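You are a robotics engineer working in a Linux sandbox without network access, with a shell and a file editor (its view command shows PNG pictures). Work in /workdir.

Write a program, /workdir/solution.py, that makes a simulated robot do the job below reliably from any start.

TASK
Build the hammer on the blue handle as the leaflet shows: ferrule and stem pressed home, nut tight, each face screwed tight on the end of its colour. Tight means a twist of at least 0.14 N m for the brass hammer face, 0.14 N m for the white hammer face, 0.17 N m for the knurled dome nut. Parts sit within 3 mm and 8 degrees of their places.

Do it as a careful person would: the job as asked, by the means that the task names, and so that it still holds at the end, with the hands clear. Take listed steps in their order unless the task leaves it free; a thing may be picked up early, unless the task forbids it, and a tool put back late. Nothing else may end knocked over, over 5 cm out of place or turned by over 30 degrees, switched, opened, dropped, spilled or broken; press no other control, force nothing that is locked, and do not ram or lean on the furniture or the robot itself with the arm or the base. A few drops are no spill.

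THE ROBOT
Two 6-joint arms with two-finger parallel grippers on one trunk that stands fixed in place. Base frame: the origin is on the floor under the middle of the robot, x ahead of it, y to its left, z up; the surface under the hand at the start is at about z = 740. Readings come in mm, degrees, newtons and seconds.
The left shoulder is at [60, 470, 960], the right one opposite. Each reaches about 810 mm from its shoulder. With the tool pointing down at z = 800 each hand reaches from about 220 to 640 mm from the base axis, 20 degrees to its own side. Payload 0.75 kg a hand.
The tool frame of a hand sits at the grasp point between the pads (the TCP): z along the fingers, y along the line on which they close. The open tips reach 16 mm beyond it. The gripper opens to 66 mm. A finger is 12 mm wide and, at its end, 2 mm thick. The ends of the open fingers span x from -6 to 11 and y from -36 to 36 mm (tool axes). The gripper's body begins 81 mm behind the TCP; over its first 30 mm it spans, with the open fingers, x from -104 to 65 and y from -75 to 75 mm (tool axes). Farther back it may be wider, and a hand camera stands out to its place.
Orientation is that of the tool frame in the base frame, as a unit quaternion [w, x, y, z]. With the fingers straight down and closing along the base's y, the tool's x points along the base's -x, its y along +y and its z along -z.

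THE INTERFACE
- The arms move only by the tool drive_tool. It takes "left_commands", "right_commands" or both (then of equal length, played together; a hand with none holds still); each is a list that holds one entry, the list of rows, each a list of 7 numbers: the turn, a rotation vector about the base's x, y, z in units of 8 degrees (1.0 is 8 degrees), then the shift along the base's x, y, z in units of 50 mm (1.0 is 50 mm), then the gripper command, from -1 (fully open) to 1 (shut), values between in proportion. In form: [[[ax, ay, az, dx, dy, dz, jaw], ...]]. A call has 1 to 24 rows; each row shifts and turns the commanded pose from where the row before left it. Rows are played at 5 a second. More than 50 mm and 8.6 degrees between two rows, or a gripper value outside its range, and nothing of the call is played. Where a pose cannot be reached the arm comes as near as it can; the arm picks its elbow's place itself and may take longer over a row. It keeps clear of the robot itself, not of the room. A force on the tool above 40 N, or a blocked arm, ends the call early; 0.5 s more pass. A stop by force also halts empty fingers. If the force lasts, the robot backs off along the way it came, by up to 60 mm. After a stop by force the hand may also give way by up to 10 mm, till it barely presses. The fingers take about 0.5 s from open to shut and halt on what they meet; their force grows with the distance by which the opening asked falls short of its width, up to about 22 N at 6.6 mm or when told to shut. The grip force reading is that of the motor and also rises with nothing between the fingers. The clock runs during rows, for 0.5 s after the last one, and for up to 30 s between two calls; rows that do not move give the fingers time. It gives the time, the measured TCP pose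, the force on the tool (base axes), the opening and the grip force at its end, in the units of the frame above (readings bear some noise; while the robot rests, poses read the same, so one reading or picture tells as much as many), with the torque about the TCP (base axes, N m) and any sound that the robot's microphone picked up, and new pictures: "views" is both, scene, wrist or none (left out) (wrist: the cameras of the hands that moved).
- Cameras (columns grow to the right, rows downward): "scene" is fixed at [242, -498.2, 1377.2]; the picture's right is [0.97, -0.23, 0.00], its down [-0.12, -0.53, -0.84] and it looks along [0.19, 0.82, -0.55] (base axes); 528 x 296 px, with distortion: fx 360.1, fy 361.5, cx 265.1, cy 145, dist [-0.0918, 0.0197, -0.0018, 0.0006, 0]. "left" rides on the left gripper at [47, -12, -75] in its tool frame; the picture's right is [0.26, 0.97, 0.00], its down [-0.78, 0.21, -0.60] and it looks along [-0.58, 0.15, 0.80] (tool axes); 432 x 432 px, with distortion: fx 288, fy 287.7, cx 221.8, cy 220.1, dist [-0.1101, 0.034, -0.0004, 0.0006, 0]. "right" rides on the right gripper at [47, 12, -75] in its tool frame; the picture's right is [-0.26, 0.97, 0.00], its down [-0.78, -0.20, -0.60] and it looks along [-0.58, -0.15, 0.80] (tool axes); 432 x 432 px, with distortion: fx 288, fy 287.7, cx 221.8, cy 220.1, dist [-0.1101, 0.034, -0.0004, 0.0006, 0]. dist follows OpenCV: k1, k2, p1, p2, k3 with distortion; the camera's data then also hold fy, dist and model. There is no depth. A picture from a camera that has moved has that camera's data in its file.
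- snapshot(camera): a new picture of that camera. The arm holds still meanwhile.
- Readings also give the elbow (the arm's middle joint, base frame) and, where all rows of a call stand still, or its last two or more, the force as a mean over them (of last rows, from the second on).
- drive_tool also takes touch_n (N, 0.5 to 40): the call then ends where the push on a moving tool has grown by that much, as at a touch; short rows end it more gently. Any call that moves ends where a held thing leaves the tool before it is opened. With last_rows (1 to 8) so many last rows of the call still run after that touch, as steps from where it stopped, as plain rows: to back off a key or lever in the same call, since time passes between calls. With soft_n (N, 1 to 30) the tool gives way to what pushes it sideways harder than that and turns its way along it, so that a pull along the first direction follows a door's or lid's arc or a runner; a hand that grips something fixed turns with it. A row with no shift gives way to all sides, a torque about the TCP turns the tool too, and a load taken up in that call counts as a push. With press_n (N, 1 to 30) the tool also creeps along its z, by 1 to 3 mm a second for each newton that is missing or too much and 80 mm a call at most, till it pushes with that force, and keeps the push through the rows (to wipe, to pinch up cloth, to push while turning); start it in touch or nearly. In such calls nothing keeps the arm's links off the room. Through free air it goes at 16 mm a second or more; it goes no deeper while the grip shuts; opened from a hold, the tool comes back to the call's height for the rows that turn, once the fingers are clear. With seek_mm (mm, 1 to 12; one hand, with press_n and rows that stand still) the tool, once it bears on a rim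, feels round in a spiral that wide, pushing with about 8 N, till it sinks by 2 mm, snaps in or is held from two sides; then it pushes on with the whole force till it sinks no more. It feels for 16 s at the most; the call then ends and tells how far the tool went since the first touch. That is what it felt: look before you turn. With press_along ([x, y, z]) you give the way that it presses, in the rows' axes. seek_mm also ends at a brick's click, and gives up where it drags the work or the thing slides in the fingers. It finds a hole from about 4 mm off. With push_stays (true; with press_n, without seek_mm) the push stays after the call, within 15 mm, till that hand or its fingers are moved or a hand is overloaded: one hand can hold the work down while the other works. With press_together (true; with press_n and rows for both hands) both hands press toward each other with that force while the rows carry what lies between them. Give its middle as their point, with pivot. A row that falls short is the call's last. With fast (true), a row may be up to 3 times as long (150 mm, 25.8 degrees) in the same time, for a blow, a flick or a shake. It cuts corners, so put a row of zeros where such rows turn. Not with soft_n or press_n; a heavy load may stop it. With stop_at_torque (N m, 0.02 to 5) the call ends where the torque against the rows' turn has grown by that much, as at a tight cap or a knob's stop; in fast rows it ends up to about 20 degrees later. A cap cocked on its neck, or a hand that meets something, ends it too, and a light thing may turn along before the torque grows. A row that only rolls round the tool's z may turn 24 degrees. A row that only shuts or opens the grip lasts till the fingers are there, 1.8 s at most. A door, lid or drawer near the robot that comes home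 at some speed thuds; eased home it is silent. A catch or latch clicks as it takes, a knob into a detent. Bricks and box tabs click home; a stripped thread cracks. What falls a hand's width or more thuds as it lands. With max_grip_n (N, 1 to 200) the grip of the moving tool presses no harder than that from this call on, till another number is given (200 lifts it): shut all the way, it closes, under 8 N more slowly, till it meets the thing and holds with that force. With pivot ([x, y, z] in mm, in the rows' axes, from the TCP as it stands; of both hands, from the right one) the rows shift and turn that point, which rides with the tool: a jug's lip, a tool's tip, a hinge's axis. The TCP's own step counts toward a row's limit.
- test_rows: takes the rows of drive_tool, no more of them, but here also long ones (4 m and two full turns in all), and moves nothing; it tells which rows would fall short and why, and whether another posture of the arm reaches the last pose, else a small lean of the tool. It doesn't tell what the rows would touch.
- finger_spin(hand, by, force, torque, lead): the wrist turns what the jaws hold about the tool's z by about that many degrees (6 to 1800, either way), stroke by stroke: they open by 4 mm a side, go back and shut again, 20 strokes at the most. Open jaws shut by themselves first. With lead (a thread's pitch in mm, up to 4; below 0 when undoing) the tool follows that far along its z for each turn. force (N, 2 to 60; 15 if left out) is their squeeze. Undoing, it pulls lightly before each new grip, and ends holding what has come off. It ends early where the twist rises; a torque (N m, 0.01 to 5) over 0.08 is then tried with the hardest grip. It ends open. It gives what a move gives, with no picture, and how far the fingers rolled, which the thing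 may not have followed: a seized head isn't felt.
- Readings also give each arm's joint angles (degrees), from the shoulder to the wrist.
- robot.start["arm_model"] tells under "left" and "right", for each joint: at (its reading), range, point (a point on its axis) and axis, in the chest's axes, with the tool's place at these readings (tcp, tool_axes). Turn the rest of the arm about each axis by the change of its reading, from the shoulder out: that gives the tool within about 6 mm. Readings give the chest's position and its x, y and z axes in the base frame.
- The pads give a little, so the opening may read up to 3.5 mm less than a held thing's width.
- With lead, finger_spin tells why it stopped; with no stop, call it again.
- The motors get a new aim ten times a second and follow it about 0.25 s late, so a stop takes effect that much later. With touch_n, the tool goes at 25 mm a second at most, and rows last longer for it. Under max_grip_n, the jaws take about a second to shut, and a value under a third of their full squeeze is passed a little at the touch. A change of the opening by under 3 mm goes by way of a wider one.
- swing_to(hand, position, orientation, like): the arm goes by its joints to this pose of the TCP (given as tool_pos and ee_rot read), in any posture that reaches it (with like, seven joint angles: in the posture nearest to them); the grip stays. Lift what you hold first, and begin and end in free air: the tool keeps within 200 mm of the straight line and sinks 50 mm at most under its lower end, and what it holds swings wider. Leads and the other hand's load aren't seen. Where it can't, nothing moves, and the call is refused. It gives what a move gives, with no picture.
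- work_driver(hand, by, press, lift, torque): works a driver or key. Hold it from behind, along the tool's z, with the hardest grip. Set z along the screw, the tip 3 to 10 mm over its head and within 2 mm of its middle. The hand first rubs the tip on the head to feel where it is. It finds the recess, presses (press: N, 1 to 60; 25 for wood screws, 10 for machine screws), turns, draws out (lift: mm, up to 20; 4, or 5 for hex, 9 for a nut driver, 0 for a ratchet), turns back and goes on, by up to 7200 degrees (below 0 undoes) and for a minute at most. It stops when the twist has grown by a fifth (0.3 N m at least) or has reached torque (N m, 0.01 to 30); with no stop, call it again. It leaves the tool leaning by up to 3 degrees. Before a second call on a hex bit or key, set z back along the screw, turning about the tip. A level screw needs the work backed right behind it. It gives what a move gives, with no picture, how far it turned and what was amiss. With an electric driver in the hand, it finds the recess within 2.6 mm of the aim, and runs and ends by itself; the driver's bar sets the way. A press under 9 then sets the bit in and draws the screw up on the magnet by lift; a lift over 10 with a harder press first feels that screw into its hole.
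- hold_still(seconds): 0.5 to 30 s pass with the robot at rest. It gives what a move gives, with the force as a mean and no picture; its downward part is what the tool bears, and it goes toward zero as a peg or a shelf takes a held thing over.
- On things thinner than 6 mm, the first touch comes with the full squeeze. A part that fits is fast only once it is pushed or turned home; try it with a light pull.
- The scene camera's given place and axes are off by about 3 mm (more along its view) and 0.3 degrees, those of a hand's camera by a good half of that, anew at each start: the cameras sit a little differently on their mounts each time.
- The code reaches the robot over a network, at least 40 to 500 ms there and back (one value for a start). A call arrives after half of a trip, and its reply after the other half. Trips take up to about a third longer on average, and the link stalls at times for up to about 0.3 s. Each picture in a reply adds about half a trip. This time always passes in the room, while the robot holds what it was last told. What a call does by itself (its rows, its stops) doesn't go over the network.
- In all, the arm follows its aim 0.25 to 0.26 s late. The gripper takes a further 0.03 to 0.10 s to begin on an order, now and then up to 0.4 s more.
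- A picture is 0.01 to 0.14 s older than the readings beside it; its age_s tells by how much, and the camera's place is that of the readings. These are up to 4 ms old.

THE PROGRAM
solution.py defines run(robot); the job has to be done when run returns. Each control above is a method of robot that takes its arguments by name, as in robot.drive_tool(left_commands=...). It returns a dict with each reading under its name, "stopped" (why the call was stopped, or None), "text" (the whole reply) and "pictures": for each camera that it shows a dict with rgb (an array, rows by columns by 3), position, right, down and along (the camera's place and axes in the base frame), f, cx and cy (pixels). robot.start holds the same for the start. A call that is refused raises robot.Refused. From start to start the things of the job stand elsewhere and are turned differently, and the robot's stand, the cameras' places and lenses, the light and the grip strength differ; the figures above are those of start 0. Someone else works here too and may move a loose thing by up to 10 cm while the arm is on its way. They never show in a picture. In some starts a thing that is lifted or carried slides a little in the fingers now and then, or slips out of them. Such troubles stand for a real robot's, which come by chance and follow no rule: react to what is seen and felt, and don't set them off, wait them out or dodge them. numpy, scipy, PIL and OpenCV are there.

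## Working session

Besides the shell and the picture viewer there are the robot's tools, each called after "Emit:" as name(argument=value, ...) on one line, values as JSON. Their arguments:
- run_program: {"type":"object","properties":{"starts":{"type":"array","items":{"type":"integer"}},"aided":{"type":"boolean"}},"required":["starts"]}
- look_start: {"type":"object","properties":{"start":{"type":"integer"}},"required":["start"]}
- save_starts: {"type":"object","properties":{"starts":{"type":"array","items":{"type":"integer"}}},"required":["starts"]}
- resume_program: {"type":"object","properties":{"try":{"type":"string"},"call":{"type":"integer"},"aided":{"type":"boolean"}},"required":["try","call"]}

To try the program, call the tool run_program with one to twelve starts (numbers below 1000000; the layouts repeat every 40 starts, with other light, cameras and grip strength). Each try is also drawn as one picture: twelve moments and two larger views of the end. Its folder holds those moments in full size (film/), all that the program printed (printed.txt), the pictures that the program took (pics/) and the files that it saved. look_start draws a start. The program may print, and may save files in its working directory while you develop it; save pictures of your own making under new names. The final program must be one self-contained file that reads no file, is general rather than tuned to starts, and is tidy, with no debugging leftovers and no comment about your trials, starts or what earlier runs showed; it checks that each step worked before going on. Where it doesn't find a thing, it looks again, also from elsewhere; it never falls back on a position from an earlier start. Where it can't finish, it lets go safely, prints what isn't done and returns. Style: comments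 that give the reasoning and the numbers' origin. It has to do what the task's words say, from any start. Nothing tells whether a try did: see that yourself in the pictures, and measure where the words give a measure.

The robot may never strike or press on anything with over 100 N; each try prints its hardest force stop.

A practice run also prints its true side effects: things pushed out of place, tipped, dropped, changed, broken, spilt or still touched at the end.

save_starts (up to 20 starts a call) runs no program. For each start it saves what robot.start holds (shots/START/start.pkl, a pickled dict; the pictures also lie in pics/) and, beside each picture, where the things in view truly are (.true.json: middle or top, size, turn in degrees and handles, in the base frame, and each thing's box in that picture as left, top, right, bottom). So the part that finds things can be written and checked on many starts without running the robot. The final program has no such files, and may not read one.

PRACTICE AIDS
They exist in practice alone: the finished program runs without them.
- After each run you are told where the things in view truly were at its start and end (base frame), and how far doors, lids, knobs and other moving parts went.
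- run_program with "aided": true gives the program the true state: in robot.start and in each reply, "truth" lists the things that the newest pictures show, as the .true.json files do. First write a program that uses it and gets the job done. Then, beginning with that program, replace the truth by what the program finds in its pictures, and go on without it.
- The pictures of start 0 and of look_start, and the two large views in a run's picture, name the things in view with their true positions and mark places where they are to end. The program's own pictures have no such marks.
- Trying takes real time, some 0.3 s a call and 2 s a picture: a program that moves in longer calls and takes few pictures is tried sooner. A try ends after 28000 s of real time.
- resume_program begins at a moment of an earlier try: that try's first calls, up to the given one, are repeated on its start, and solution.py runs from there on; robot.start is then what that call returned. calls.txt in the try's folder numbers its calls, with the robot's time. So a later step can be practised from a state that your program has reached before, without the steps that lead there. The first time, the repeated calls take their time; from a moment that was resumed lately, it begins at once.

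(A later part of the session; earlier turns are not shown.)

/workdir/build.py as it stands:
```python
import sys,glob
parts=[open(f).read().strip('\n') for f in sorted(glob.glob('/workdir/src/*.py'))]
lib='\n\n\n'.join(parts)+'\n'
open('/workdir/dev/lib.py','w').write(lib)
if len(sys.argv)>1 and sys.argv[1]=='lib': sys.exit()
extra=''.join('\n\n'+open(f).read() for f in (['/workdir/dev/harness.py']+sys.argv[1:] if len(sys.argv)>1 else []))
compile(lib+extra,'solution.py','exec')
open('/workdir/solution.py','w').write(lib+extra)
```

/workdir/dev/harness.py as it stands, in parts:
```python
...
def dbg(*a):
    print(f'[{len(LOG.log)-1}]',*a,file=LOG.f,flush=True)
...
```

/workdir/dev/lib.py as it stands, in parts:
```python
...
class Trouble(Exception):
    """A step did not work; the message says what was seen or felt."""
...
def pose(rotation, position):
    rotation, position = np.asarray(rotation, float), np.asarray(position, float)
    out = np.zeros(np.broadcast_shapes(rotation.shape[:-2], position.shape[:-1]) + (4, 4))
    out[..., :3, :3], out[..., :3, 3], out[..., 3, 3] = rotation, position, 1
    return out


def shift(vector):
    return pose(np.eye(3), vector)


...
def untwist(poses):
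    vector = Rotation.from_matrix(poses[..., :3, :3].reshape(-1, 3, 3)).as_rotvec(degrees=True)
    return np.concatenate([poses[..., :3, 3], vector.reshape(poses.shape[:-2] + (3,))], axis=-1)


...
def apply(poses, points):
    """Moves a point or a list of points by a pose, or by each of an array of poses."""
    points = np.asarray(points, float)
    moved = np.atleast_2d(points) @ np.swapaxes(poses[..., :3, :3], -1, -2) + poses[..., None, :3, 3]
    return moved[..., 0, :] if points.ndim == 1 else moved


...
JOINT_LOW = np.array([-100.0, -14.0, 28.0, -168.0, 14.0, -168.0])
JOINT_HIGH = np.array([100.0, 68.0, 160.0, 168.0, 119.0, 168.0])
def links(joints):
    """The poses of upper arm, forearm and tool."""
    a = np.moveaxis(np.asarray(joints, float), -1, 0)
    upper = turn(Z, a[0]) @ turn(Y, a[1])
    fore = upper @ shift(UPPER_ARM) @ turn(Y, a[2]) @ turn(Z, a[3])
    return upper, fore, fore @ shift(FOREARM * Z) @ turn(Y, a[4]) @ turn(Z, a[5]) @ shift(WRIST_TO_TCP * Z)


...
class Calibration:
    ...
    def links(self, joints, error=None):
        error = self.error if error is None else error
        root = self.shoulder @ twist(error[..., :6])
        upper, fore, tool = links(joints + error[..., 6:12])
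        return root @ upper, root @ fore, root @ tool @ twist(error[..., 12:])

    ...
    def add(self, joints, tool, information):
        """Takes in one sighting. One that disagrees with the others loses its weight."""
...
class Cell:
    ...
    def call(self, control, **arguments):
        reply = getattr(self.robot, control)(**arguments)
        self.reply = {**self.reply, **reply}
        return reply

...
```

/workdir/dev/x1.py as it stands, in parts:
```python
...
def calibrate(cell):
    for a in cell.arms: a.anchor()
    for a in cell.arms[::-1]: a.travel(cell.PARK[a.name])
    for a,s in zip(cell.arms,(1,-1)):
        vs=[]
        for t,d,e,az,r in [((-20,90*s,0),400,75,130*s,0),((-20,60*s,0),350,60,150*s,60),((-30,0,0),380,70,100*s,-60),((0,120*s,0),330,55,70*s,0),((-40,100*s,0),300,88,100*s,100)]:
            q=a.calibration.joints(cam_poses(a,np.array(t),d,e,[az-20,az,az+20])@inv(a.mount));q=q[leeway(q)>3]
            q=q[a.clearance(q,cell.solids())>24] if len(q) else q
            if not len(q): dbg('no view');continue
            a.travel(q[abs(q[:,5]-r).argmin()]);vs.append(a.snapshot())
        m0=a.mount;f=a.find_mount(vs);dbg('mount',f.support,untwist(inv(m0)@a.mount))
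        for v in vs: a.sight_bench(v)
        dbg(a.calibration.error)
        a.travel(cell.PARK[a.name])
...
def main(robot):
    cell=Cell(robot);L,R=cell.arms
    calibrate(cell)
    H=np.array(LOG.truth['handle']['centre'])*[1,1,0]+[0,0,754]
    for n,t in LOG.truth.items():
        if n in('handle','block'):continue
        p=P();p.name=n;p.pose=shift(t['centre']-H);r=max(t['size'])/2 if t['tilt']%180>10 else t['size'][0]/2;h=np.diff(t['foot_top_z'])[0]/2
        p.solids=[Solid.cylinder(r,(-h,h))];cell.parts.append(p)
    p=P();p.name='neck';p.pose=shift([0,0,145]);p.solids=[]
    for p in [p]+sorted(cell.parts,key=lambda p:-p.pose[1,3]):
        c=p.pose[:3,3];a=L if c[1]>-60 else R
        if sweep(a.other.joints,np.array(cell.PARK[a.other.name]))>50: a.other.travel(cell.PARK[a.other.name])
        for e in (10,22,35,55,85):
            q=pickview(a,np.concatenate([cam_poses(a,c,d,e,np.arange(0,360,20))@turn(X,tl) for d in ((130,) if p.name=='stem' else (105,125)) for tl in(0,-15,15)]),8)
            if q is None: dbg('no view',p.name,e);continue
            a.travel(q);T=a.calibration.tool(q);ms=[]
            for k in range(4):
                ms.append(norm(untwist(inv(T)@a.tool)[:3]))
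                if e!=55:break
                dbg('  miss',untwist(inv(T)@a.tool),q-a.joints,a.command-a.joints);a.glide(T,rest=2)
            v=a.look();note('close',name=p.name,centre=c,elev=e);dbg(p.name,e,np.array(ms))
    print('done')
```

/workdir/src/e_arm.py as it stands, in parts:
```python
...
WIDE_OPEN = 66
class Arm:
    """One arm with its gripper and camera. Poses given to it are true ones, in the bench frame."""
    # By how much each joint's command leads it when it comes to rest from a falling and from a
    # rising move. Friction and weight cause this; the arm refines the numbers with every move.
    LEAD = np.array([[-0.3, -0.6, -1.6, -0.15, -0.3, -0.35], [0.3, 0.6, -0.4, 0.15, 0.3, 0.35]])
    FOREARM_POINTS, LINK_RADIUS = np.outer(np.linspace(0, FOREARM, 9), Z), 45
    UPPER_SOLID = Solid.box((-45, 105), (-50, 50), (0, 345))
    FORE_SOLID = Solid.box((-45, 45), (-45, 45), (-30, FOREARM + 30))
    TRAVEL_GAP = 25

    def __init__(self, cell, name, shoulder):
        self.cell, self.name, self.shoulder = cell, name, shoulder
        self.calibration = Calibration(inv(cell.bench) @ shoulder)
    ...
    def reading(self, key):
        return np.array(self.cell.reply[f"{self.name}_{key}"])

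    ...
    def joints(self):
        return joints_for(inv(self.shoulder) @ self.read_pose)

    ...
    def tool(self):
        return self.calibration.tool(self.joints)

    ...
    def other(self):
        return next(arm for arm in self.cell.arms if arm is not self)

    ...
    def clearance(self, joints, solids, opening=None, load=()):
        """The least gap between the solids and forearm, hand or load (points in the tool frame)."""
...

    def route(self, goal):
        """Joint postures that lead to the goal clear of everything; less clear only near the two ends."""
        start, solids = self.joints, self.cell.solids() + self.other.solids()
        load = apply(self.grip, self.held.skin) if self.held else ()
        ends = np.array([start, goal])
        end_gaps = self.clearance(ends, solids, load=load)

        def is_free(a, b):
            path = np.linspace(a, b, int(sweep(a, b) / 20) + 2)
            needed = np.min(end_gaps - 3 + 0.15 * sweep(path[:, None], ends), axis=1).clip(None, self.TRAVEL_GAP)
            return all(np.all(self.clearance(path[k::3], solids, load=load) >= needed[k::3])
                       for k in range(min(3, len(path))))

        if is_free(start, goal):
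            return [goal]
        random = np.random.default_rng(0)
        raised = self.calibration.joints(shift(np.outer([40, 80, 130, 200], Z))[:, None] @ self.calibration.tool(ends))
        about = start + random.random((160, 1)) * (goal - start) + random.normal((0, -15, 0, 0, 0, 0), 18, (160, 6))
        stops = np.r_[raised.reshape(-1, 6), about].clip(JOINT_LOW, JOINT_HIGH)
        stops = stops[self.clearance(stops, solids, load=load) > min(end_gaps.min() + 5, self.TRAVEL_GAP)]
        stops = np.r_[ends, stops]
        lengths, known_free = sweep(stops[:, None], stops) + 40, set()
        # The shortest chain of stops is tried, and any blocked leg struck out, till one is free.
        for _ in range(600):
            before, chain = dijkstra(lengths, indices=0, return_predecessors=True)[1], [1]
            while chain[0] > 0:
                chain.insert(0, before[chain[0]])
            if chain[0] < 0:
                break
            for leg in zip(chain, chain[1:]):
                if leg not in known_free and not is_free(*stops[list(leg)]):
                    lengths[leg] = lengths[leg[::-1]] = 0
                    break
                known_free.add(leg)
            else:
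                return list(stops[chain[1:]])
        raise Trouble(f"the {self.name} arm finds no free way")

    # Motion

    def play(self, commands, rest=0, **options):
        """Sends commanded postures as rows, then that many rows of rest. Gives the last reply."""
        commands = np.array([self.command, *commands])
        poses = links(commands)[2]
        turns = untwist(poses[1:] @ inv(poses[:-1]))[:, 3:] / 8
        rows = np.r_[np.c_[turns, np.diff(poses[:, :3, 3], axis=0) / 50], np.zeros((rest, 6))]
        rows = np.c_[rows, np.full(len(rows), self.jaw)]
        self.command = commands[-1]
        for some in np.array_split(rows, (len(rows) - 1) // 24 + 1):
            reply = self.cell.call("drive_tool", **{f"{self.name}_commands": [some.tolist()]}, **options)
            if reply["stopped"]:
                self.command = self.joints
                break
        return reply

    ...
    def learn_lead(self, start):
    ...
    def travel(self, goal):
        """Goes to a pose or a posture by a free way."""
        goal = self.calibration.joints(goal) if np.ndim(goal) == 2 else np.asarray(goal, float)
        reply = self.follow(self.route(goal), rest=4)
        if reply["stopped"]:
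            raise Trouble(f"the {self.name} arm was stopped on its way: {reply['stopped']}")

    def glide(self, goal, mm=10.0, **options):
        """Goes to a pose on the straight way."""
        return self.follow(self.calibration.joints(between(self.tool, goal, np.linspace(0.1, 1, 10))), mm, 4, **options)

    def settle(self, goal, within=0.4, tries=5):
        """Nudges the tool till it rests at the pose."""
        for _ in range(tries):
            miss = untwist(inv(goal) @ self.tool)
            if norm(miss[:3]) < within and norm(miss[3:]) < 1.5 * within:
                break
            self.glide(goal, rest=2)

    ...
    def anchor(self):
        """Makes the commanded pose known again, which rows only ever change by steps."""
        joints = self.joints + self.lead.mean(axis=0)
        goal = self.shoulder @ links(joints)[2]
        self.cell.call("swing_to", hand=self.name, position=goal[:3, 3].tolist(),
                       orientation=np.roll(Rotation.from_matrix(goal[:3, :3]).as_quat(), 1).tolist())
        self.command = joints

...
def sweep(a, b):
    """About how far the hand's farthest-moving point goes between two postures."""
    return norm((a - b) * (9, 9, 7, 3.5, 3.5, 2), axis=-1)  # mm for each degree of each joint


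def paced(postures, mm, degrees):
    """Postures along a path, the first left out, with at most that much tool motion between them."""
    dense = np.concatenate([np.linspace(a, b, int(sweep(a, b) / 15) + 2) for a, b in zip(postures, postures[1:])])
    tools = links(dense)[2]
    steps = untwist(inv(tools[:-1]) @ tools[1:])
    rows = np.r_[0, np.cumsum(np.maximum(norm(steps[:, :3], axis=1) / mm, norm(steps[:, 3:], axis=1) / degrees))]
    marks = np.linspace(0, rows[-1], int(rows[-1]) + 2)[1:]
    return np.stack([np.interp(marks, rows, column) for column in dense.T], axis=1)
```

```bash
cd /workdir && cat runs/011_start0/dbg.txt | tr -s ' '
```

```text
[4] arr is [ 1.81 1.61 9.45 0.12 1.69 -0.67] lead [-0.22 -1.18 0.26 0.11 -0.77 0.45] F [-11.6 8.3 -2.4]
[5] rep is [-0.78 -2.99 4.62 0.09 0.6 -0.16] lead [ 0.3 -0.82 0.56 0.08 -0.35 0.45] F [ 0.8 -1.7 3.5]
[6] rep is [ 1.52 -3.45 7.57 0.03 1.11 -0.16] lead [ 0.37 -0.68 -0.24 0.02 -0.18 0.52] F [-6.3 5.2 -0.3]
[7] rep is [ 1.35 -1.34 7.37 -0.06 0.54 0.06] lead [ 0.17 -0.18 -1.1 -0.06 0.74 0.11] F [-0.4 -1.4 3.7]
[8] rep is [ 0.24 -2.77 6.59 0.3 0.52 -0.16] lead [ 0.19 -0.46 -0.44 0.3 0.38 0.34] F [-0.7 -1.7 2.1]
[9] rep is [-0.54 -0.91 6.91 0.13 0.71 -0.16] lead [ 0.05 -0.86 0.2 0.12 -0.05 0.21] F [-0.2 -0.4 2.2]
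[10] rep is [ 0.54 -2.25 6.09 0.14 1.07 -0.05] lead [ 0.2 -0.91 0.44 0.13 -0.6 0.24] F [ 0. -1.2 2.6]
[11] rep is [ 1.76 -1.09 10.36 0.01 1.37 0.2 ] lead [ 0.12 -0.89 -0.43 -0. -0.06 -0.09] F [ 0.6 -0.6 1.6]
[12] rep is [-1.27 -3.31 7.33 0.38 0.74 -0.05] lead [ 0.22 -1.1 0.54 0.38 -0.18 0.27] F [ 1.2 -2. 3.5]
[13] rep is [ 0.95 -3.07 8.78 0.29 1.14 0.05] lead [ 0.23 -0.88 -0.13 0.28 -0.13 0.17] F [-7.3 4.3 -0.8]
[14] rep is [-1.79 -3.14 6.54 -0.15 0.94 0.06] lead [ 0.4 -1.44 1.3 -0.16 -0.79 0.34] F [-0.3 -1.6 2.8]
[15] rep is [ 0.34 -0.99 7.79 -0.05 0.9 -0.16] lead [ 0.13 -0.81 -0.07 -0.05 -0.02 0.28] F [-3.6 2.7 1.3]
[16] rep is [-0.23 -3.87 4.31 0.22 0.31 -0.05] lead [ 0.34 -0.37 -0.16 0.22 0.23 0.39] F [ 0.1 -0.2 2. ]
[17] rep is [ 1.18 -2.2 9.57 0.29 1.14 -0.05] lead [ 0.13 -0.82 -0.39 0.28 0.07 0.18] F [-6.2 3.9 -1. ]
[18] rep is [-1.45 -3.96 6.34 0.15 0.46 -0.16] lead [ 0.38 -0.87 0.32 0.15 0.09 0.53] F [ 0.2 -1.6 2.5]
[19] slow is [ 0.14 -0.93 8.39 -0. 1.01 0.21] lead [ 0.11 -0.97 0.11 -0.01 -0.14 -0.1 ] F [-7.1 5.6 -1. ]
[20] slow is [-0.72 -1.92 8.01 0.17 0.82 0.06] lead [ 0.15 -1.03 0.28 0.16 -0.07 0.09] F [ 0.5 -1.8 2.7]
[21] slow is [-0.32 -4.02 5.91 0.28 0.78 0.05] lead [ 0.34 -0.87 0.4 0.27 -0.31 0.28] F [ 1.3 -1.8 2.1]
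[22] slow is [-1.33 -2.46 7.13 0.28 0.78 0.2 ] lead [ 0.17 -1.16 0.68 0.27 -0.3 -0.04] F [-2.8 1.8 0.1]
[23] slow is [-0.22 -3.02 7.61 -0.15 0.94 0.06] lead [ 0.39 -1. 0.31 -0.16 -0.25 0.33] F [ 1.5 -3.2 2.9]
[24] slow is [-0.61 -0.99 6.51 0.06 0.86 0.06] lead [ 0.09 -1.03 0.57 0.06 -0.4 0.03] F [ 1.3 -1.9 3.2]
[25] slow is [ 0.07 -2.57 9.4 0.22 1.29 0.2 ] lead [ 0.2 -1.27 0.44 0.21 -0.46 -0.01] F [-6.2 4.4 -0.5]
[26] slow is [-0.9 -3.78 6.12 0.24 0.67 0.2 ] lead [ 0.32 -0.92 0.46 0.23 -0.21 0.12] F [ 1.3 -2. 2.9]
[27] slow is [-0.07 -3.78 8.6 0.12 1.33 0.2 ] lead [ 0.37 -1.34 0.73 0.1 -0.71 0.17] F [-9.2 6.6 -2.1]
[28] slow is [-1.16 -3.16 6.23 0.02 0.75 0.21] lead [ 0.34 -1.08 0.71 0.01 -0.38 0.13] F [-3.1 1.4 1.9]
[29] slow is [-0.2 -3.16 7.71 0.32 0.89 0.31] lead [ 0.23 -0.95 0.2 0.31 -0.14 -0.09] F [ 2.4 -3.6 0.9]
[30] slow is [-0.67 -2.41 5.51 0.06 0.86 0.2 ] lead [ 0.24 -1.04 0.78 0.05 -0.6 0.04] F [ 0.1 -0.5 2.6]
[31] slow is [ 0.46 -2.54 7.89 0.09 1.58 0.2 ] lead [ 0.25 -1.44 1.04 0.08 -1.17 0.04] F [-0.9 1.4 0.5]
[32] slow is [-0.74 -3.27 5.52 0.29 1.14 0.31] lead [ 0.25 -1.34 1.32 0.28 -1.11 -0.06] F [-6.8 5.2 -0.7]
[34] swing is [-0.23 -1.74 5.1 0.29 0.16 -0.41] lead [ 0.08 -0.24 -0.56 0.29 0.63 0.49] F [ 0.9 -0.5 2.7]
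[36] swing is [ 0.25 -1.35 5.59 0.37 0.38 -0.42] lead [ 0.01 -0.31 -0.52 0.37 0.45 0.42] F [ 0.8 -1.5 2.6]
[38] swing is [ 0.43 -1.12 5.08 0.15 0.46 -0.41] lead [ 0.07 -0.34 -0.38 0.15 0.26 0.48] F [0.4 0.1 2.9]
[40] swing is [ 0.22 -1.21 4.79 0.01 0.39 -0.3 ] lead [ 0.13 -0.33 -0.33 0. 0.27 0.43] F [ 0.6 -0.2 3.2]
[42] swing is [ 0.52 -1.05 6.08 0.15 0.46 -0.41] lead [ 0.06 -0.32 -0.6 0.15 0.46 0.47] F [ 2. -1.7 2.6]
[44] swing is [-0.31 -1.53 5.2 0.11 0.35 -0.41] lead [ 0.13 -0.44 -0.22 0.11 0.31 0.54] F [ 1. -0.5 2.2]
[46] swing is [-0.39 -1.47 5.2 0.22 0.31 -0.16] lead [ 0.08 -0.42 -0.25 0.22 0.36 0.23] F [ 0.5 -0.3 3.7]
[48] swing is [ 0.29 -1.13 5.19 0.22 0.31 -0.41] lead [ 0.04 -0.23 -0.58 0.22 0.5 0.45] F [-0.1 -0.4 2.2]
[49] tiny0.001 is [ 1.06 -1.16 6.82 0.11 0.53 -0.41] lead [ 0.09 -0.25 -0.87 0.11 0.59 0.49] F [ 0.6 -0.9 1.2]
[50] tiny0.001 is [ 1.11 -1.37 7.57 0.1 0.71 -0.41] lead [ 0.11 -0.41 -0.73 0.1 0.42 0.52] F [-0.8 0.2 1.8]
[51] tiny0.001 is [ 1.31 -1.72 7.92 0.13 0.64 -0.41] lead [ 0.14 -0.29 -1.01 0.13 0.65 0.55] F [-0.9 1.7 0.8]
[52] tiny0.001 is [ 1.25 -1.6 8.07 0.19 0.68 -0.3 ] lead [ 0.1 -0.34 -0.95 0.19 0.61 0.4 ] F [-0.5 1.4 0.5]
[53] tiny0.001 is [ 1.14 -1.83 8.22 0.15 0.75 -0.3 ] lead [ 0.14 -0.44 -0.8 0.15 0.49 0.44] F [-1.5 1.3 0.5]
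[54] tiny0.001 is [ 1.04 -2.06 8.48 0.17 0.68 -0.3 ] lead [ 0.16 -0.4 -0.92 0.17 0.64 0.46] F [-1.1 0.7 -0.2]
[55] tiny0.001 is [ 0.93 -2.29 8.43 0.24 0.72 -0.3 ] lead [ 0.16 -0.46 -0.8 0.23 0.55 0.46] F [-1.7 1.7 0.4]
[56] tiny0.001 is [ 0.83 -2.66 8.48 0.26 0.64 -0.3 ] lead [ 0.19 -0.42 -0.89 0.26 0.66 0.49] F [-1. 0.8 0.5]
[57] tiny0.002 is [ 0.22 -2.79 7.29 0.14 0.69 -0.05] lead [ 0.25 -0.62 -0.31 0.13 0.24 0.3 ] F [-6.2 4.9 -0.7]
[58] tiny0.002 is [ 0.22 -3.44 6.39 0.22 0.65 -0.05] lead [ 0.29 -0.57 -0.22 0.22 0.14 0.34] F [-6.4 5.6 -2. ]
[59] tiny0.002 is [ 0.06 -3.82 5.1 0.13 0.8 -0.05] lead [ 0.37 -0.75 0.35 0.13 -0.39 0.41] F [-8.4 7.8 -2.9]
[60] tiny0.002 is [-0.84 -3.7 6.1 -0.14 0.77 -0.05] lead [ 0.46 -0.98 0.55 -0.15 -0.34 0.5 ] F [ 7.9 -5.5 3.1]
[61] tiny0.002 is [-0.88 -4.56 5.5 -0.1 0.63 -0.05] lead [ 0.53 -0.85 0.43 -0.1 -0.21 0.58] F [-1.7 1.7 -0.4]
[62] tiny0.002 is [-1.29 -4.31 3.41 -0.47 1.01 -0.04] lead [ 0.65 -1.33 1.67 -0.47 -1.35 0.68] F [-3.5 3.6 -0.4]
[63] tiny0.002 is [-1.69 -5.13 2.91 -0.42 0.86 -0.05] lead [ 0.72 -1.3 1.71 -0.42 -1.27 0.75] F [-1. 0.9 0.9]
[64] tiny0.002 is [-2.97 -5.58 2. -0.7 0.83 0.1 ] lead [ 0.87 -1.64 2.47 -0.7 -1.68 0.75] F [ 5. -3. 3.5]
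[65] tiny0.004 is [-1.35 -6.52 8.12 -0.69 1.31 0.1 ] lead [ 0.97 -1.62 1.26 -0.68 -0.96 0.86] F [ 4. -3.6 0.2]
[66] tiny0.004 is [-1.48 -7.18 7.83 -0.82 1.1 0.1 ] lead [ 1.08 -1.44 0.99 -0.8 -0.66 0.98] F [ 7.4 -6.5 2.3]
[67] tiny0.004 is [ 1.55 -7.49 10.41 -0.74 1.79 0.1 ] lead [ 1.08 -1.25 0.15 -0.72 -0.7 0.99] F [ 3.2 -3.1 -0.7]
[68] tiny0.004 is [ 1.18 -8.1 10.04 -0.61 1.6 0.1 ] lead [ 1.1 -1.16 0.07 -0.59 -0.52 1.01] F [-1.9 1.1 -1.2]
[69] tiny0.004 is [ 0.84 -7.39 12.18 -0.48 1.42 0.1 ] lead [ 0.97 -1.08 -0.49 -0.46 0.14 0.89] F [ 8.6 -9.1 2.2]
[70] tiny0.004 is [ 2.16 -6.11 13.41 -0.56 1.68 -0.01] lead [ 0.85 -0.96 -0.93 -0.55 0.21 0.9 ] F [ 4.3 -5.2 0.3]
[71] tiny0.004 is [ 2.62 -5.92 16.5 -0.5 1.64 -0.01] lead [ 0.8 -0.82 -1.78 -0.49 0.95 0.87] F [ 11.3 -10.6 1.4]
[72] tiny0.004 is [ 3.64 -5. 16.24 -0.41 1.71 -0.01] lead [ 0.66 -0.6 -2.1 -0.4 0.99 0.73] F [ 8.4 -6.9 0. ]
[73] tiny0.008 is [ 3.77 -6.27 16. -0.38 1.42 -0.01] lead [ 0.78 -0.27 -2.63 -0.36 1.47 0.87] F [ 8. -7.3 0.7]
[74] tiny0.008 is [ 3.95 -6.4 12.49 -0.27 1.34 -0.12] lead [ 0.76 -0.12 -2.23 -0.25 0.99 0.94] F [-0.2 -0.4 0.2]
[75] tiny0.008 is [ 4.59 -6.07 10.67 -0.42 1.24 -0.13] lead [ 0.78 0.16 -2.37 -0.39 0.96 0.98] F [-3.4 2. 0. ]
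[76] tiny0.008 is [ 3.49 -7.74 13.18 -0.3 0.91 -0.1 ] lead [ 0.9 0.19 -2.91 -0.25 1.78 1.09] F [ 7.6 -6.3 1.9]
[77] tiny0.008 is [ 3.84 -8.14 9.64 -0.4 0.65 -0.11] lead [ 0.98 0.54 -2.83 -0.32 1.61 1.18] F [ 3.7 -3.7 0.5]
[78] tiny0.008 is [ 3.75 -8.76 11.2 -0.56 0.54 -0.13] lead [ 1.1 0.64 -3.3 -0.45 2.09 1.34] F [ 5.9 -6.2 1.1]
[79] tiny0.008 is [ 4.93 -8.43 8.43 -0.64 0.65 -0.25] lead [ 1.1 0.85 -3.14 -0.53 1.61 1.44] F [-11.2 8.7 -2.1]
[80] tiny0.008 is [ 4.87 -9.55 8.51 -0.57 0.57 -0.11] lead [ 1.19 0.93 -3.3 -0.44 1.76 1.4 ] F [-1.8 0.5 1.1]
[81] roll is [ 5.58 -9.23 8.74 -0.54 0.77 -0.23] lead [ 1.14 0.98 -3.41 -0.43 1.64 1.47] F [-10.7 8.3 -2.5]
[82] roll is [ 4.89 -9. 8.79 -0.76 0.68 -0.05] lead [ 1.19 0.94 -3.36 -0.65 1.74 1.34] F [-7.8 5.6 -1.6]
[83] roll is [ 4.9 -9.64 8.69 -0.47 0.65 0.09] lead [ 1.14 1.01 -3.46 -0.38 1.78 1.15] F [-5.5 3.5 0.2]
[84] roll is [ 4.43 -9.27 7.75 -0.55 0.89 0.07] lead [ 1.14 0.73 -2.81 -0.49 1.19 1.15] F [-11.4 7.6 -2.1]
[85] roll is [ 3.7 -8.64 7.8 -0.73 0.83 -0.32] lead [ 1.14 0.65 -2.68 -0.67 1.25 1.54] F [-5.5 3.5 -0.5]
[86] roll is [ 3.4 -9.26 7.76 -0.58 0.73 -0.29] lead [ 1.15 0.7 -2.77 -0.53 1.36 1.52] F [-6.2 3.9 -0.4]
[87] roll is [ 3.57 -9.27 7.91 -0.48 0.79 -0.41] lead [ 1.11 0.74 -2.85 -0.45 1.36 1.6 ] F [-8.8 6.3 -0.8]
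[88] roll is [ 2.87 -9.52 8.14 -0.46 0.72 -0.07] lead [ 1.13 0.68 -2.79 -0.43 1.43 1.28] F [-6.8 4. -0.6]
[89] roll is [ 3.49 -9.56 8.14 -0.32 0.88 -0.13] lead [ 1.08 0.72 -2.86 -0.34 1.28 1.29] F [-10.6 7.5 -1.4]
[90] roll is [ 1.93 -8.41 8.18 -0.72 0.41 -0.29] lead [ 1.1 0.8 -3. -0.64 1.9 1.47] F [ 1.1 -0.7 0.8]
[91] roll is [ 1.94 -8.96 8.19 -0.49 0.51 -0.14] lead [ 1.07 0.75 -2.91 -0.45 1.73 1.3 ] F [ 2.2 -2.8 2. ]
[92] roll is [ 1.84 -9.08 8.2 -0.33 0.66 -0.36] lead [ 1.04 0.61 -2.68 -0.34 1.46 1.48] F [-4. 3.7 -0.4]
```

```bash
cd /workdir
python3 - <<'EOF'
p='/workdir/src/e_arm.py'; s=open(p).read()
a=s.index("    def route(self"); b=s.index("    # Motion")
s=s[:a]+'''    def route(self, goal):
        """Joint postures that lead to the goal clear of everything; less clear only near the two ends."""
        start, solids = self.joints, self.cell.solids() + self.other.solids()
        load = apply(self.grip, self.held.skin) if self.held else ()
        ends = np.array([start, goal])
        end_gaps = self.clearance(ends, solids, load=load)

        def is_free(a, b, widening):
            path = np.linspace(a, b, int(sweep(a, b) / 20) + 3)
            needed = np.min(end_gaps - 2 + widening * sweep(path[:, None], ends), axis=1).clip(None, self.TRAVEL_GAP)
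            return all(np.all(self.clearance(path[k::3], solids, load=load) >= needed[k::3]) for k in range(3))

        if is_free(start, goal, 0.15):
            return [goal]
        random, tools = np.random.default_rng(0), self.calibration.tool(ends)
        steps = shift(np.outer([30, 70, 120, 190], Z))[:, None]
        away = self.calibration.joints(np.r_[steps @ tools, tools @ inv(steps)])
        about = start + random.random((100, 1)) * (goal - start) + random.normal((0, -15, 0, 0, 0, 0), 18, (100, 6))
        stops = np.r_[away.reshape(-1, 6), about].clip(JOINT_LOW, JOINT_HIGH)
        stops = np.r_[ends, stops[self.clearance(stops, solids, load=load) >= min(*end_gaps, self.TRAVEL_GAP)]]
        for widening in (0.15, 0.02):
            chain = shortest_chain(sweep(stops[:, None], stops) + 40, lambda i, j: is_free(stops[i], stops[j], widening))
            if chain:
                return list(stops[chain[1:]])
        raise Trouble(f"the {self.name} arm finds no free way")

'''+s[b:]
s=s.replace('''def paced(''','''def shortest_chain(lengths, is_free):
    """The stops from 0 to 1: the shortest chain is tried, and a blocked leg struck out, till one is free."""
    known_free = set()
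    for _ in range(400):
        before, chain = dijkstra(lengths, indices=0, return_predecessors=True)[1], [1]
        while chain[0] > 0:
            chain.insert(0, before[chain[0]])
        if chain[0] < 0:
            break
        for leg in zip(chain, chain[1:]):
            if leg not in known_free and not is_free(*leg):
                lengths[leg] = lengths[leg[::-1]] = 0
                break
            known_free.add(leg)
        else:
            return chain
    return None


def paced(''')
s=s.replace("LEAD = np.array([[-0.3, -0.6, -1.6, -0.15, -0.3, -0.35], [0.3, 0.6, -0.4, 0.15, 0.3, 0.35]])","LEAD = np.array([[-0.25, -1.8, -0.9, -0.15, -0.2, -0.3], [0.25, -0.5, -0.4, 0.15, 0.2, 0.3]])")
a=s.index("    def settle(self"); b=s.index("    # Sight")
s=s[:a]+'''    def aim(self, command):
        """Sets the commanded posture outright. Rows only add to it, and each with a millimetre's scatter."""
        goal = self.shoulder @ links(command)[2]
        self.cell.call("swing_to", hand=self.name, position=goal[:3, 3].tolist(),
                       orientation=np.roll(Rotation.from_matrix(goal[:3, :3]).as_quat(), 1).tolist(),
                       like=self.reading("joint angles").tolist())
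        self.command = command

    def settle(self, goal, within=0.4, tries=5):
        """Nudges the tool till it rests at the pose."""
        for _ in range(tries):
            miss, start, wanted = untwist(inv(goal) @ self.tool), self.joints, self.calibration.joints(goal)
            if norm(miss[:3]) < within and norm(miss[3:]) < 1.5 * within:
                break
            moves = abs(wanted - start) > 0.02
            self.rising = np.where(moves, wanted > start, self.rising)
            self.aim(np.where(moves, wanted + self.lead[self.rising, range(6)], self.command))
            self.learn_lead(start)

    def open(self, width):
        self.jaw = 1 - 2 * min(width, WIDE_OPEN) / WIDE_OPEN
        self.play([self.command], rest=2)

'''+s[b:]
s=s.replace('''        rows = np.c_[rows, np.full(len(rows), self.jaw)]
''','''        rows = np.diff((np.cumsum(rows, axis=0) / 2).round(3) * 2, axis=0, prepend=0)
        rows = np.c_[rows, np.full(len(rows), self.jaw)]
''')
open(p,'w').write(s)
p='/workdir/dev/x1.py'; s=open(p).read()
s=s.replace("a.anchor()","a.aim(a.joints+a.lead.mean(0))").replace("a.glide(T,rest=2)","a.settle(T,0,1)").replace("for k in range(4):","for k in range(6):").replace("if e!=55:break","if e not in(22,55):break")
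s=s.replace("            a.travel(q);T=","            try: a.travel(q)\n            except Trouble as ex: dbg(ex);continue\n            T=")
s=s.replace(";a.settle(T,0,1)","\n                try: a.settle(T,0,1)\n                except robot.Refused as ex: dbg('REFUSED',ex);break")
open(p,'w').write(s)
EOF
python3 build.py dev/x1.py
```

```text
(no output)
```

Emit:
run_program(starts=[0,19,27], aided=true)

```text
start 0: the program ran to its end; ended at 328 s after 212 calls; force stops 0; side effects: none; picture: runs/012_start0/film.png
truly, at the start (base frame, mm): copper neck sleeve middle [576.0, 296.0, 771.0], turned -90.0 degrees; black hammer head middle [527.0, 20.0, 775.0], turned 107.0 degrees; hammer ferrule middle [368.0, 256.0, 760.0], turned 151.0 degrees; steel hammer stem middle [400.0, 416.0, 792.0], turned 1.0 degrees; knurled dome nut middle [457.0, 253.0, 763.0], turned -106.0 degrees; brass hammer face middle [370.0, 327.0, 763.0], turned 31.0 degrees; white hammer face middle [455.0, -12.0, 763.0], turned -172.0 degrees; drilled hammer handle middle [485.0, 155.0, 833.0], turned -90.0 degrees; orange tin lid middle [400.0, -148.0, 747.0], turned -90.0 degrees; steel holding block middle [485.0, 155.0, 772.0], turned -90.0 degrees; hammer parts board middle [475.0, 155.0, 761.0], turned -90.0 degrees; orange tin lid middle [490.0, -148.0, 747.0], turned -90.0 degrees; small wax tin middle [400.0, -235.0, 758.0], turned -90.0 degrees; polish bottle middle [400.0, -315.0, 783.0], turned -90.0 degrees; yellow duster middle [442.0, 587.0, 761.0], its own corners [[488.0, 479.0, 741.0], [482.0, 558.0, 741.0], [391.0, 676.0, 743.0], [440.0, 496.0, 750.0]], 19% lying open
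truly, at the end (base frame, mm): copper neck sleeve middle [576.0, 296.0, 771.0], turned -90.0 degrees; black hammer head middle [527.0, 20.0, 775.0], turned 109.0 degrees; hammer ferrule middle [368.0, 256.0, 760.0], turned 151.0 degrees; steel hammer stem middle [400.0, 416.0, 792.0], turned 1.0 degrees; knurled dome nut middle [457.0, 253.0, 763.0], turned -106.0 degrees; brass hammer face middle [424.0, 317.0, 763.0], turned 32.0 degrees; white hammer face middle [455.0, -12.0, 763.0], turned -172.0 degrees; orange tin lid middle [490.0, -148.0, 747.0], turned -90.0 degrees; orange tin lid middle [400.0, -148.0, 747.0], turned -90.0 degrees; drilled hammer handle middle [485.0, 155.0, 833.0], turned -90.0 degrees; steel holding block middle [485.0, 155.0, 772.0], turned -90.0 degrees; hammer parts board middle [475.0, 155.0, 761.0], turned -90.0 degrees; small wax tin middle [490.0, -235.0, 758.0], turned -90.0 degrees; small wax tin middle [400.0, -235.0, 758.0], turned -90.0 degrees; brown polish stand middle [590.0, -256.0, 755.0], turned -90.0 degrees; hammer leaflet middle [719.0, 146.0, 875.0], turned -90.0 degrees
done
calls 213 real 309 cpu 12

start 19: the program ran to its end; ended at 373 s after 195 calls; force stops 0; side effects: none; picture: runs/012_start19/film.png
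truly, at the start (base frame, mm): copper neck sleeve middle [441.0, 364.0, 752.0], turned -5.0 degrees; black hammer head middle [477.0, -30.0, 775.0], turned 112.0 degrees; hammer ferrule middle [338.0, 324.0, 760.0], turned -73.0 degrees; steel hammer stem middle [505.0, 322.0, 806.0], turned -26.0 degrees; knurled dome nut middle [395.0, -176.0, 749.0], turned 177.0 degrees; brass hammer face middle [422.0, 187.0, 763.0], turned 102.0 degrees; white hammer face middle [448.0, -139.0, 751.0], turned -78.0 degrees; drilled hammer handle middle [435.0, 105.0, 833.0], turned -90.0 degrees; orange tin lid middle [350.0, -198.0, 747.0], turned -90.0 degrees; orange tin lid middle [440.0, -198.0, 747.0], turned -90.0 degrees; steel holding block middle [435.0, 105.0, 772.0], turned -90.0 degrees; small wax tin middle [350.0, -285.0, 758.0], turned -90.0 degrees; hammer parts board middle [425.0, 105.0, 761.0], turned -90.0 degrees; small wax tin middle [440.0, -285.0, 758.0], turned -90.0 degrees; polish bottle middle [350.0, -365.0, 783.0], turned -90.0 degrees; polish bottle middle [440.0, -365.0, 783.0], turned -90.0 degrees
truly, at the end (base frame, mm): copper neck sleeve middle [441.0, 364.0, 752.0], turned -5.0 degrees; black hammer head middle [477.0, -30.0, 775.0], turned 112.0 degrees; steel hammer stem middle [505.0, 322.0, 806.0], turned -26.0 degrees; knurled dome nut middle [395.0, -176.0, 749.0], turned 177.0 degrees; brass hammer face middle [422.0, 187.0, 763.0], turned 102.0 degrees; white hammer face middle [448.0, -139.0, 751.0], turned -78.0 degrees; orange tin lid middle [440.0, -198.0, 747.0], turned -90.0 degrees; orange tin lid middle [350.0, -198.0, 747.0], turned -90.0 degrees; small wax tin middle [440.0, -285.0, 758.0], turned -90.0 degrees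; small wax tin middle [350.0, -285.0, 758.0], turned -90.0 degrees; brown polish stand middle [540.0, -306.0, 755.0], turned -90.0 degrees; polish bottle middle [440.0, -365.0, 783.0], turned -90.0 degrees; polish bottle middle [350.0, -365.0, 783.0], turned -90.0 degrees; steel holding block middle [435.0, 105.0, 772.0], turned -90.0 degrees; drilled hammer handle middle [435.0, 105.0, 833.0], turned -90.0 degrees; hammer parts board middle [425.0, 105.0, 761.0], turned -90.0 degrees
done
calls 196 real 333 cpu 10

start 27: the program ran to its end; ended at 368 s after 200 calls; force stops 0; side effects: none; picture: runs/012_start27/film.png
truly, at the start (base frame, mm): copper neck sleeve middle [442.0, 284.0, 771.0], turned 46.0 degrees; black hammer head middle [527.0, -80.0, 775.0], turned 106.0 degrees; hammer ferrule middle [384.0, 212.0, 760.0], turned 21.0 degrees; steel hammer stem middle [431.0, 207.0, 806.0], turned 175.0 degrees; knurled dome nut middle [456.0, -118.0, 763.0], turned -179.0 degrees; brass hammer face middle [448.0, -201.0, 751.0], turned 59.0 degrees; white hammer face middle [362.0, -207.0, 754.0], turned 168.0 degrees; orange tin lid middle [349.0, -260.0, 747.0], turned -83.0 degrees; drilled hammer handle middle [485.0, 55.0, 833.0], turned -90.0 degrees; orange tin lid middle [483.0, -262.0, 747.0], turned -101.0 degrees; small wax tin middle [400.0, -335.0, 758.0], turned -90.0 degrees; steel holding block middle [485.0, 55.0, 772.0], turned -90.0 degrees; hammer parts board middle [475.0, 55.0, 761.0], turned -90.0 degrees; small wax tin middle [490.0, -335.0, 758.0], turned -90.0 degrees; polish bottle middle [400.0, -415.0, 783.0], turned -90.0 degrees; brown polish stand middle [590.0, -356.0, 755.0], turned -90.0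 degrees
truly, at the end (base frame, mm): copper neck sleeve middle [442.0, 284.0, 771.0], turned 46.0 degrees; black hammer head middle [527.0, -80.0, 775.0], turned 106.0 degrees; hammer ferrule middle [384.0, 212.0, 760.0], turned 21.0 degrees; steel hammer stem middle [431.0, 207.0, 806.0], turned 175.0 degrees; knurled dome nut middle [456.0, -118.0, 763.0], turned -179.0 degrees; brass hammer face middle [448.0, -201.0, 751.0], turned 59.0 degrees; white hammer face middle [362.0, -207.0, 754.0], turned 168.0 degrees; orange tin lid middle [349.0, -260.0, 747.0], turned -83.0 degrees; small wax tin middle [400.0, -335.0, 758.0], turned -90.0 degrees; orange tin lid middle [483.0, -262.0, 747.0], turned -101.0 degrees; small wax tin middle [490.0, -335.0, 758.0], turned -90.0 degrees; brown polish stand middle [590.0, -356.0, 755.0], turned -90.0 degrees; steel holding block middle [485.0, 55.0, 772.0], turned -90.0 degrees; drilled hammer handle middle [485.0, 55.0, 833.0], turned -90.0 degrees; hammer parts board middle [475.0, 55.0, 761.0], turned -90.0 degrees; yellow duster middle [443.0, 487.0, 761.0], its own corners [[488.0, 379.0, 741.0], [482.0, 458.0, 741.0], [391.0, 576.0, 743.0], [441.0, 396.0, 750.0]], 19% lying open
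done
calls 201 real 327 cpu 10
```

```bash
cd /workdir && cat runs/012_start0/dbg.txt | tr -s ' ' | grep -v sight | head -60; grep -hv -e sight -e miss runs/012_start{19,27}/dbg.txt | grep -e ' 22 ' -e ' 55 ' -e REF -e call -e free
```

```text
[16] mount 0.8963715638324872 [-0.39 -1.11 -1.49 -0.02 0.22 -0.03]
[16] [ 7.93 0.01 -6.33 -0.23 -0.6 -0.35 -0.09 -0.08 0.17 1.37 1.71 -1.78 0.06 0.11 -1.03 0.06 0.06 -0.01]
[30] mount 0.9009136364705876 [ 0.1 -0.73 -2.12 -0.2 -0.05 0.08]
[30] [-1.23 -1.45 1.78 -0.77 -0.7 0.2 0.05 -0.12 0.06 -0.21 -1.35 1.65 0.21 0.16 -0.89 -0.23 0.09 0.01]
[33] neck 10 [5.3]
[34] miss [ 2.44 -2.1 -0.78 0.24 -0.12 0. ] [-0.12 0.4 -0.85 0.68 0.16 -0.79] [-0.23 -0.24 -1.52 0.52 0.2 -0.93]
[35] miss [-0.32 0.49 -0.18 0.33 0.09 -0.05] [-0.13 -0.18 0.41 0.02 -0.59 0. ] [-0.35 -0.43 -1.11 0.54 -0.03 -0.93]
[36] miss [-1.05 2.35 -0.36 -0.37 -0.01 -0.18] [-0.05 -0.12 0.38 -0.4 0.1 0.54] [-0.4 -1.81 -0.32 0.11 -0.09 -0.39]
[37] miss [-1. -0. -0.66 -0.14 0.18 0.18] [ 0.14 0.06 0.21 -0.58 -0.12 0.48] [-0.26 -1.75 -0.11 -0.59 -0.05 0.4 ]
[38] miss [-0.5 -0.7 0.4 0.12 -0.48 -0.06] [-0.04 0.04 -0.27 0.93 0.29 -0.77] [ 0.25 -0.39 -0.38 0.34 0.07 -0.37]
[39] miss [ 0.67 -0.1 0.13 0.26 0.3 -0.17] [-0.05 -0.13 0.22 -0.27 -0.48 0.37] [-0.31 -0.52 -0.89 0.18 -0.24 -0.24]
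[41] neck 22 [3.31 0.62 2.6 1.2 0.95 0.69]
[43] neck 35 [0.91]
[44] miss [-0.89 -3.41 0.93 0.3 -0.22 -0.22] [-0.04 0.16 -0.64 0.28 0.13 -0.04] [-0.38 -0.42 -1.1 0.25 -0.1 0.48]
[45] miss [-0.22 0.06 0.21 -0.11 0.05 0.15] [ 0.04 0.02 -0.11 -0.05 0.21 -0.07] [-0.33 -0.4 -1.2 0.19 0.11 -0.41]
[46] miss [-0.39 1.27 -0.36 0.09 -0.09 0.01] [ 0.05 -0.14 0.42 0.05 -0.38 0.01] [ 0.26 -0.54 -0.79 -0.19 -0.27 -0.4 ]
[47] miss [ 0.36 3.17 -1.23 -0.49 0.1 -0.15] [ 0.03 -0.01 0.37 -0.03 0.14 0.21] [ 0.29 -1.79 -0.08 0.17 -0.37 -0.2 ]
[48] miss [ 0.08 0.21 -0.46 -0.16 -0.02 -0.24] [-0.03 0.1 -0.1 0.1 0.15 0.14] [ 0.26 -1.67 -0.19 -0.09 -0.05 0.62]
[49] miss [ 0.05 -0.93 -0.38 0.09 0.07 0.42] [ 0.01 0.13 -0.19 -0.14 -0.02 -0.31] [-0.32 -0.4 -0.97 0.03 -0.07 0.31]
[51] neck 55 [3.65 0.31 1.37 3.42 0.52 1.01]
[53] neck 85 [2.05]
[55] stem 10 [4.68]
[56] miss [-0.61 -0.92 -0.21 -0.04 -0.41 0.34] [-0.09 -0.07 0.27 0.15 -0.49 -0.59] [ 0.27 -0.57 0.9 0.56 -0.54 -0.82]
[57] miss [-1.61 1.75 2.77 -0.18 0.06 0.03] [-0.13 0.08 -0.71 -0.07 0.62 0.31] [-0.45 -1.7 0.19 0.49 0.09 -0.52]
[58] miss [-2.91 1.4 1.33 0.22 -0.35 0.04] [ 0.11 0.09 -0.64 -0.17 -0.05 0.45] [-0.34 -0.46 -0.65 0.2 0.19 0.34]
[59] miss [ 0.74 -0.53 -0.82 0.13 0.16 -0.06] [ 0.07 0.02 0.11 -0.11 -0.01 0.05] [ 0.33 -0.44 -0.54 0.09 0.02 0.39]
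[60] miss [-0.26 0.14 0.43 0.02 -0.14 0.08] [-0.02 -0.07 0. -0.01 -0.08 -0.04] [ 0.31 -0.53 0.17 0.08 -0.04 0.35]
[61] miss [-0.55 0.89 0.86 0.09 0.03 -0.11] [ 0.05 -0.01 -0.3 -0.14 0.19 0.38] [ 0.38 -1.7 -0.13 -0.05 0.15 -0.11]
[63] stem 22 [1.12 3.65 3.49 1.22 0.52 1.36]
[65] stem 35 [2.45]
[66] miss [ 1.55 -3.24 -3.02 -0.34 0.46 0.04] [-0.09 0.97 -0.53 -0.26 0.17 -0.24] [ 0.32 0.07 -0.65 0.23 0.23 -0.23]
[67] miss [-0.11 1.31 1.06 0.17 -0.16 0.05] [ 0.02 -0.42 0.33 0.09 -0.15 -0.02] [-0.3 -0.35 -0.88 -0.13 0.24 -0.25]
[68] miss [ 0.61 1.88 1.07 0.06 -0.11 -0.1 ] [-0.02 -0.48 0.45 0.08 -0.06 0.06] [-0.34 -1.67 -0.12 0.33 0.02 -0.19]
[69] miss [ 1.64 0.85 -1.38 -0.03 0.28 -0. ] [ 0.11 -0.03 0.31 -0.14 -0.14 -0.01] [-0.21 -1.69 0.2 0.2 -0.13 0.47]
[70] miss [-0.75 0.19 -0.62 -0.21 -0.11 0.12] [ 0.05 0.16 -0.12 0.23 0.12 -0.21] [ 0.38 -1.53 0.07 0.08 -0.01 0.28]
[71] miss [ 0.6 -0.45 -0.13 0.05 -0.08 0.01] [-0.09 0.01 0.12 0.08 -0.13 -0.19] [ 0.29 -0.34 -0.69 0.29 0.1 -0.4 ]
[73] stem 55 [4.69 1.69 2.25 2.31 1. 0.76]
[75] stem 85 [2.14]
[78] brass face 10 [1.01]
[79] miss [-0.53 1.03 3.49 -0.13 -0.23 -0.2 ] [-0.28 -0.28 -0.29 -0.29 0.25 0.5 ] [ 0.03 -0.36 -0.42 -0.06 0.46 0.03]
[80] miss [ 1.86 -0.07 -2.11 -0.13 -0.09 -0.24] [ 0.3 -0.25 0.56 0.42 -0.46 0.07] [-0.23 -1.68 -0.52 0.08 0.16 0.54]
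[81] miss [ 1.77 -1.72 -2.85 0.16 0.28 0.02] [ 0.23 0.01 0.52 0.23 -0.16 -0.31] [ 0.31 -1.66 0.2 0.43 -0.16 0.24]
[82] miss [ 0.13 -0.18 -0.59 0.17 0.42 0.27] [ 0.01 0.29 -0.23 -0.04 0.41 -0.29] [ 0.31 -1.39 -0.03 0.39 0.25 -0.29]
[83] miss [-0.84 0.31 0.12 -0.01 -0.05 0.07] [-0.03 0.12 -0.16 -0.03 -0.01 -0.05] [ 0.27 -0.24 -0.68 0.06 0.4 -0.34]
[84] miss [-0.05 0.81 0.77 -0.21 -0.16 -0.19] [-0.04 -0.14 0.01 0.11 -0.1 0.21] [-0.26 -0.38 -0.67 0.17 0.3 -0.14]
[86] brass face 22 [3.67 2.81 3.77 0.63 0.9 1.11]
[88] brass face 35 [2.27]
[89] miss [-1.1 -0.94 -1.12 0.1 -0.31 -0.07] [ 0. 0.15 0.12 -0.21 -0.46 0.15] [ 0.52 -0.57 0.13 0.01 -0.15 0.72]
[90] miss [-0.67 0.12 -0.25 0.1 0.05 0.14] [-0.05 0.17 -0.19 -0.13 0.13 -0.08] [ 0.47 -0.4 -0.06 -0.38 -0.03 0.64]
[91] miss [-1.42 1.66 0.79 -0.33 -0.24 -0.1 ] [-0.07 -0.03 -0.18 0.14 -0.16 -0.01] [-0.18 -0.43 -0.56 -0.24 -0.02 0.34]
[92] miss [-0.49 -0.37 -0.79 0.09 0.21 0.13] [-0.13 0.27 -0.14 0.09 0.16 -0.36] [-0.31 -1.41 -0.7 0.09 -0.03 -0. ]
[93] miss [-0.19 -0.78 -1.2 0.18 0.13 0.12] [-0.03 0.26 -0.04 -0.02 0.02 -0.21] [-0.35 -0.16 -0.74 0.07 0.15 -0.21]
[94] miss [ 0.46 0.72 0.56 -0.12 -0.22 0.12] [ 0.16 -0.21 0.1 -0.03 -0.2 0.1 ] [-0.18 -0.37 -0.64 -0.26 -0.07 -0.11]
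[96] brass face 55 [1.83 0.72 2.33 1. 1.45 1.02]
[98] brass face 85 [1.62]
[101] sleeve 10 [4.16]
[102] miss [ 2.5 0.82 0.54 -0.64 0.18 0.04] [ 0.19 -0.24 -0.12 0.61 -0.72 -0.36] [ 0.37 -0.82 -0.39 0.8 -0.02 -0.5 ]
[103] miss [ 1.43 0.05 0.61 -0.02 0.1 0.02] [-0.02 -0.14 -0.08 -0.29 -0.04 0.31] [ 0.35 -1.89 -0.46 0.66 -0.05 -0.52]
[104] miss [-0.23 -0.14 -0.21 0.16 -0.07 0.19] [-0.05 0.06 -0.06 -0.45 0.14 0.2 ] [ 0.32 -1.83 -0.53 0.09 0.08 -0.08]
[105] miss [-0.73 0.28 -0.34 0.12 -0.18 -0.18] [-0.08 0.11 -0.09 -0.69 0.08 0.76] [-0.15 -0.73 -0.62 -0.6 0.32 0.67]
[42] neck 22 [2.43 2.74 1.61 0.85 0.99 1.74]
[52] neck 55 [1.79 1.99 1.78 2.43 0.27 0.68]
[65] sleeve 55 [2.2  1.04 2.04 1.51 1.95 0.72]
[75] ferrule 22 [3.03 0.49 0.73 1.87 0.61 1.52]
[85] ferrule 55 [1.77 1.3  1.01 1.4  0.79 1.76]
[97] stem 22 [2.54 0.64 1.7  0.77 1.2  1.25]
[107] stem 55 [0.83 2.2  0.78 1.01 0.87 0.86]
[118] brass face 22 [1.54 0.84 0.31 2.36 2.02 1.13]
[128] brass face 55 [1.26 1.17 0.87 1.04 1.6  1.01]
[143] head 22 [1.78 1.38 1.05 1.92 0.62 0.23]
[153] head 55 [5.12 6.44 4.52 0.92 1.87 1.91]
[163] white face 22 [4.02 2.83 2.53 1.81 0.96 1.38]
[173] white face 55 [5.2  1.35 1.6  2.69 1.41 2.  ]
[183] nut 22 [2.86 2.15 1.63 2.32 2.13 1.64]
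[193] nut 55 [1.52 4.39 8.65 0.73 2.1  1.28]
[42] neck 22 [3.36 1.75 3.08 1.45 0.69 0.67]
[52] neck 55 [4.18 2.41 2.88 1.2  1.16 1.75]
[65] sleeve 22 [6.02 3.93 3.39 0.82 1.04 0.4 ]
[75] sleeve 55 [2.34 1.55 2.45 0.29 0.77 1.29]
[88] ferrule 22 [2.85 3.2  3.41 1.07 1.34 1.32]
[98] ferrule 55 [3.19 1.48 1.35 1.05 1.57 1.2 ]
[110] stem 22 [3.61 2.15 0.69 0.45 0.78 1.15]
[120] stem 55 [1.48 3.93 3.53 0.83 1.92 1.65]
[133] head 22 [2.78 1.48 1.62 1.77 1.92 1.26]
[143] head 55 [8.66 0.79 2.36 1.21 0.48 1.1 ]
[156] nut 22 [2.91 1.75 1.51 0.46 1.45 0.58]
[166] nut 55 [2.89 4.2  3.68 1.85 2.15 1.24]
[178] brass face 55 [0.86 0.82 1.15 1.38 0.53 1.02]
[188] white face 22 [2.11 1.48 1.43 1.1  2.57 0.87]
[198] white face 55 [2.52 1.49 2.33 1.12 0.83 1.73]
```

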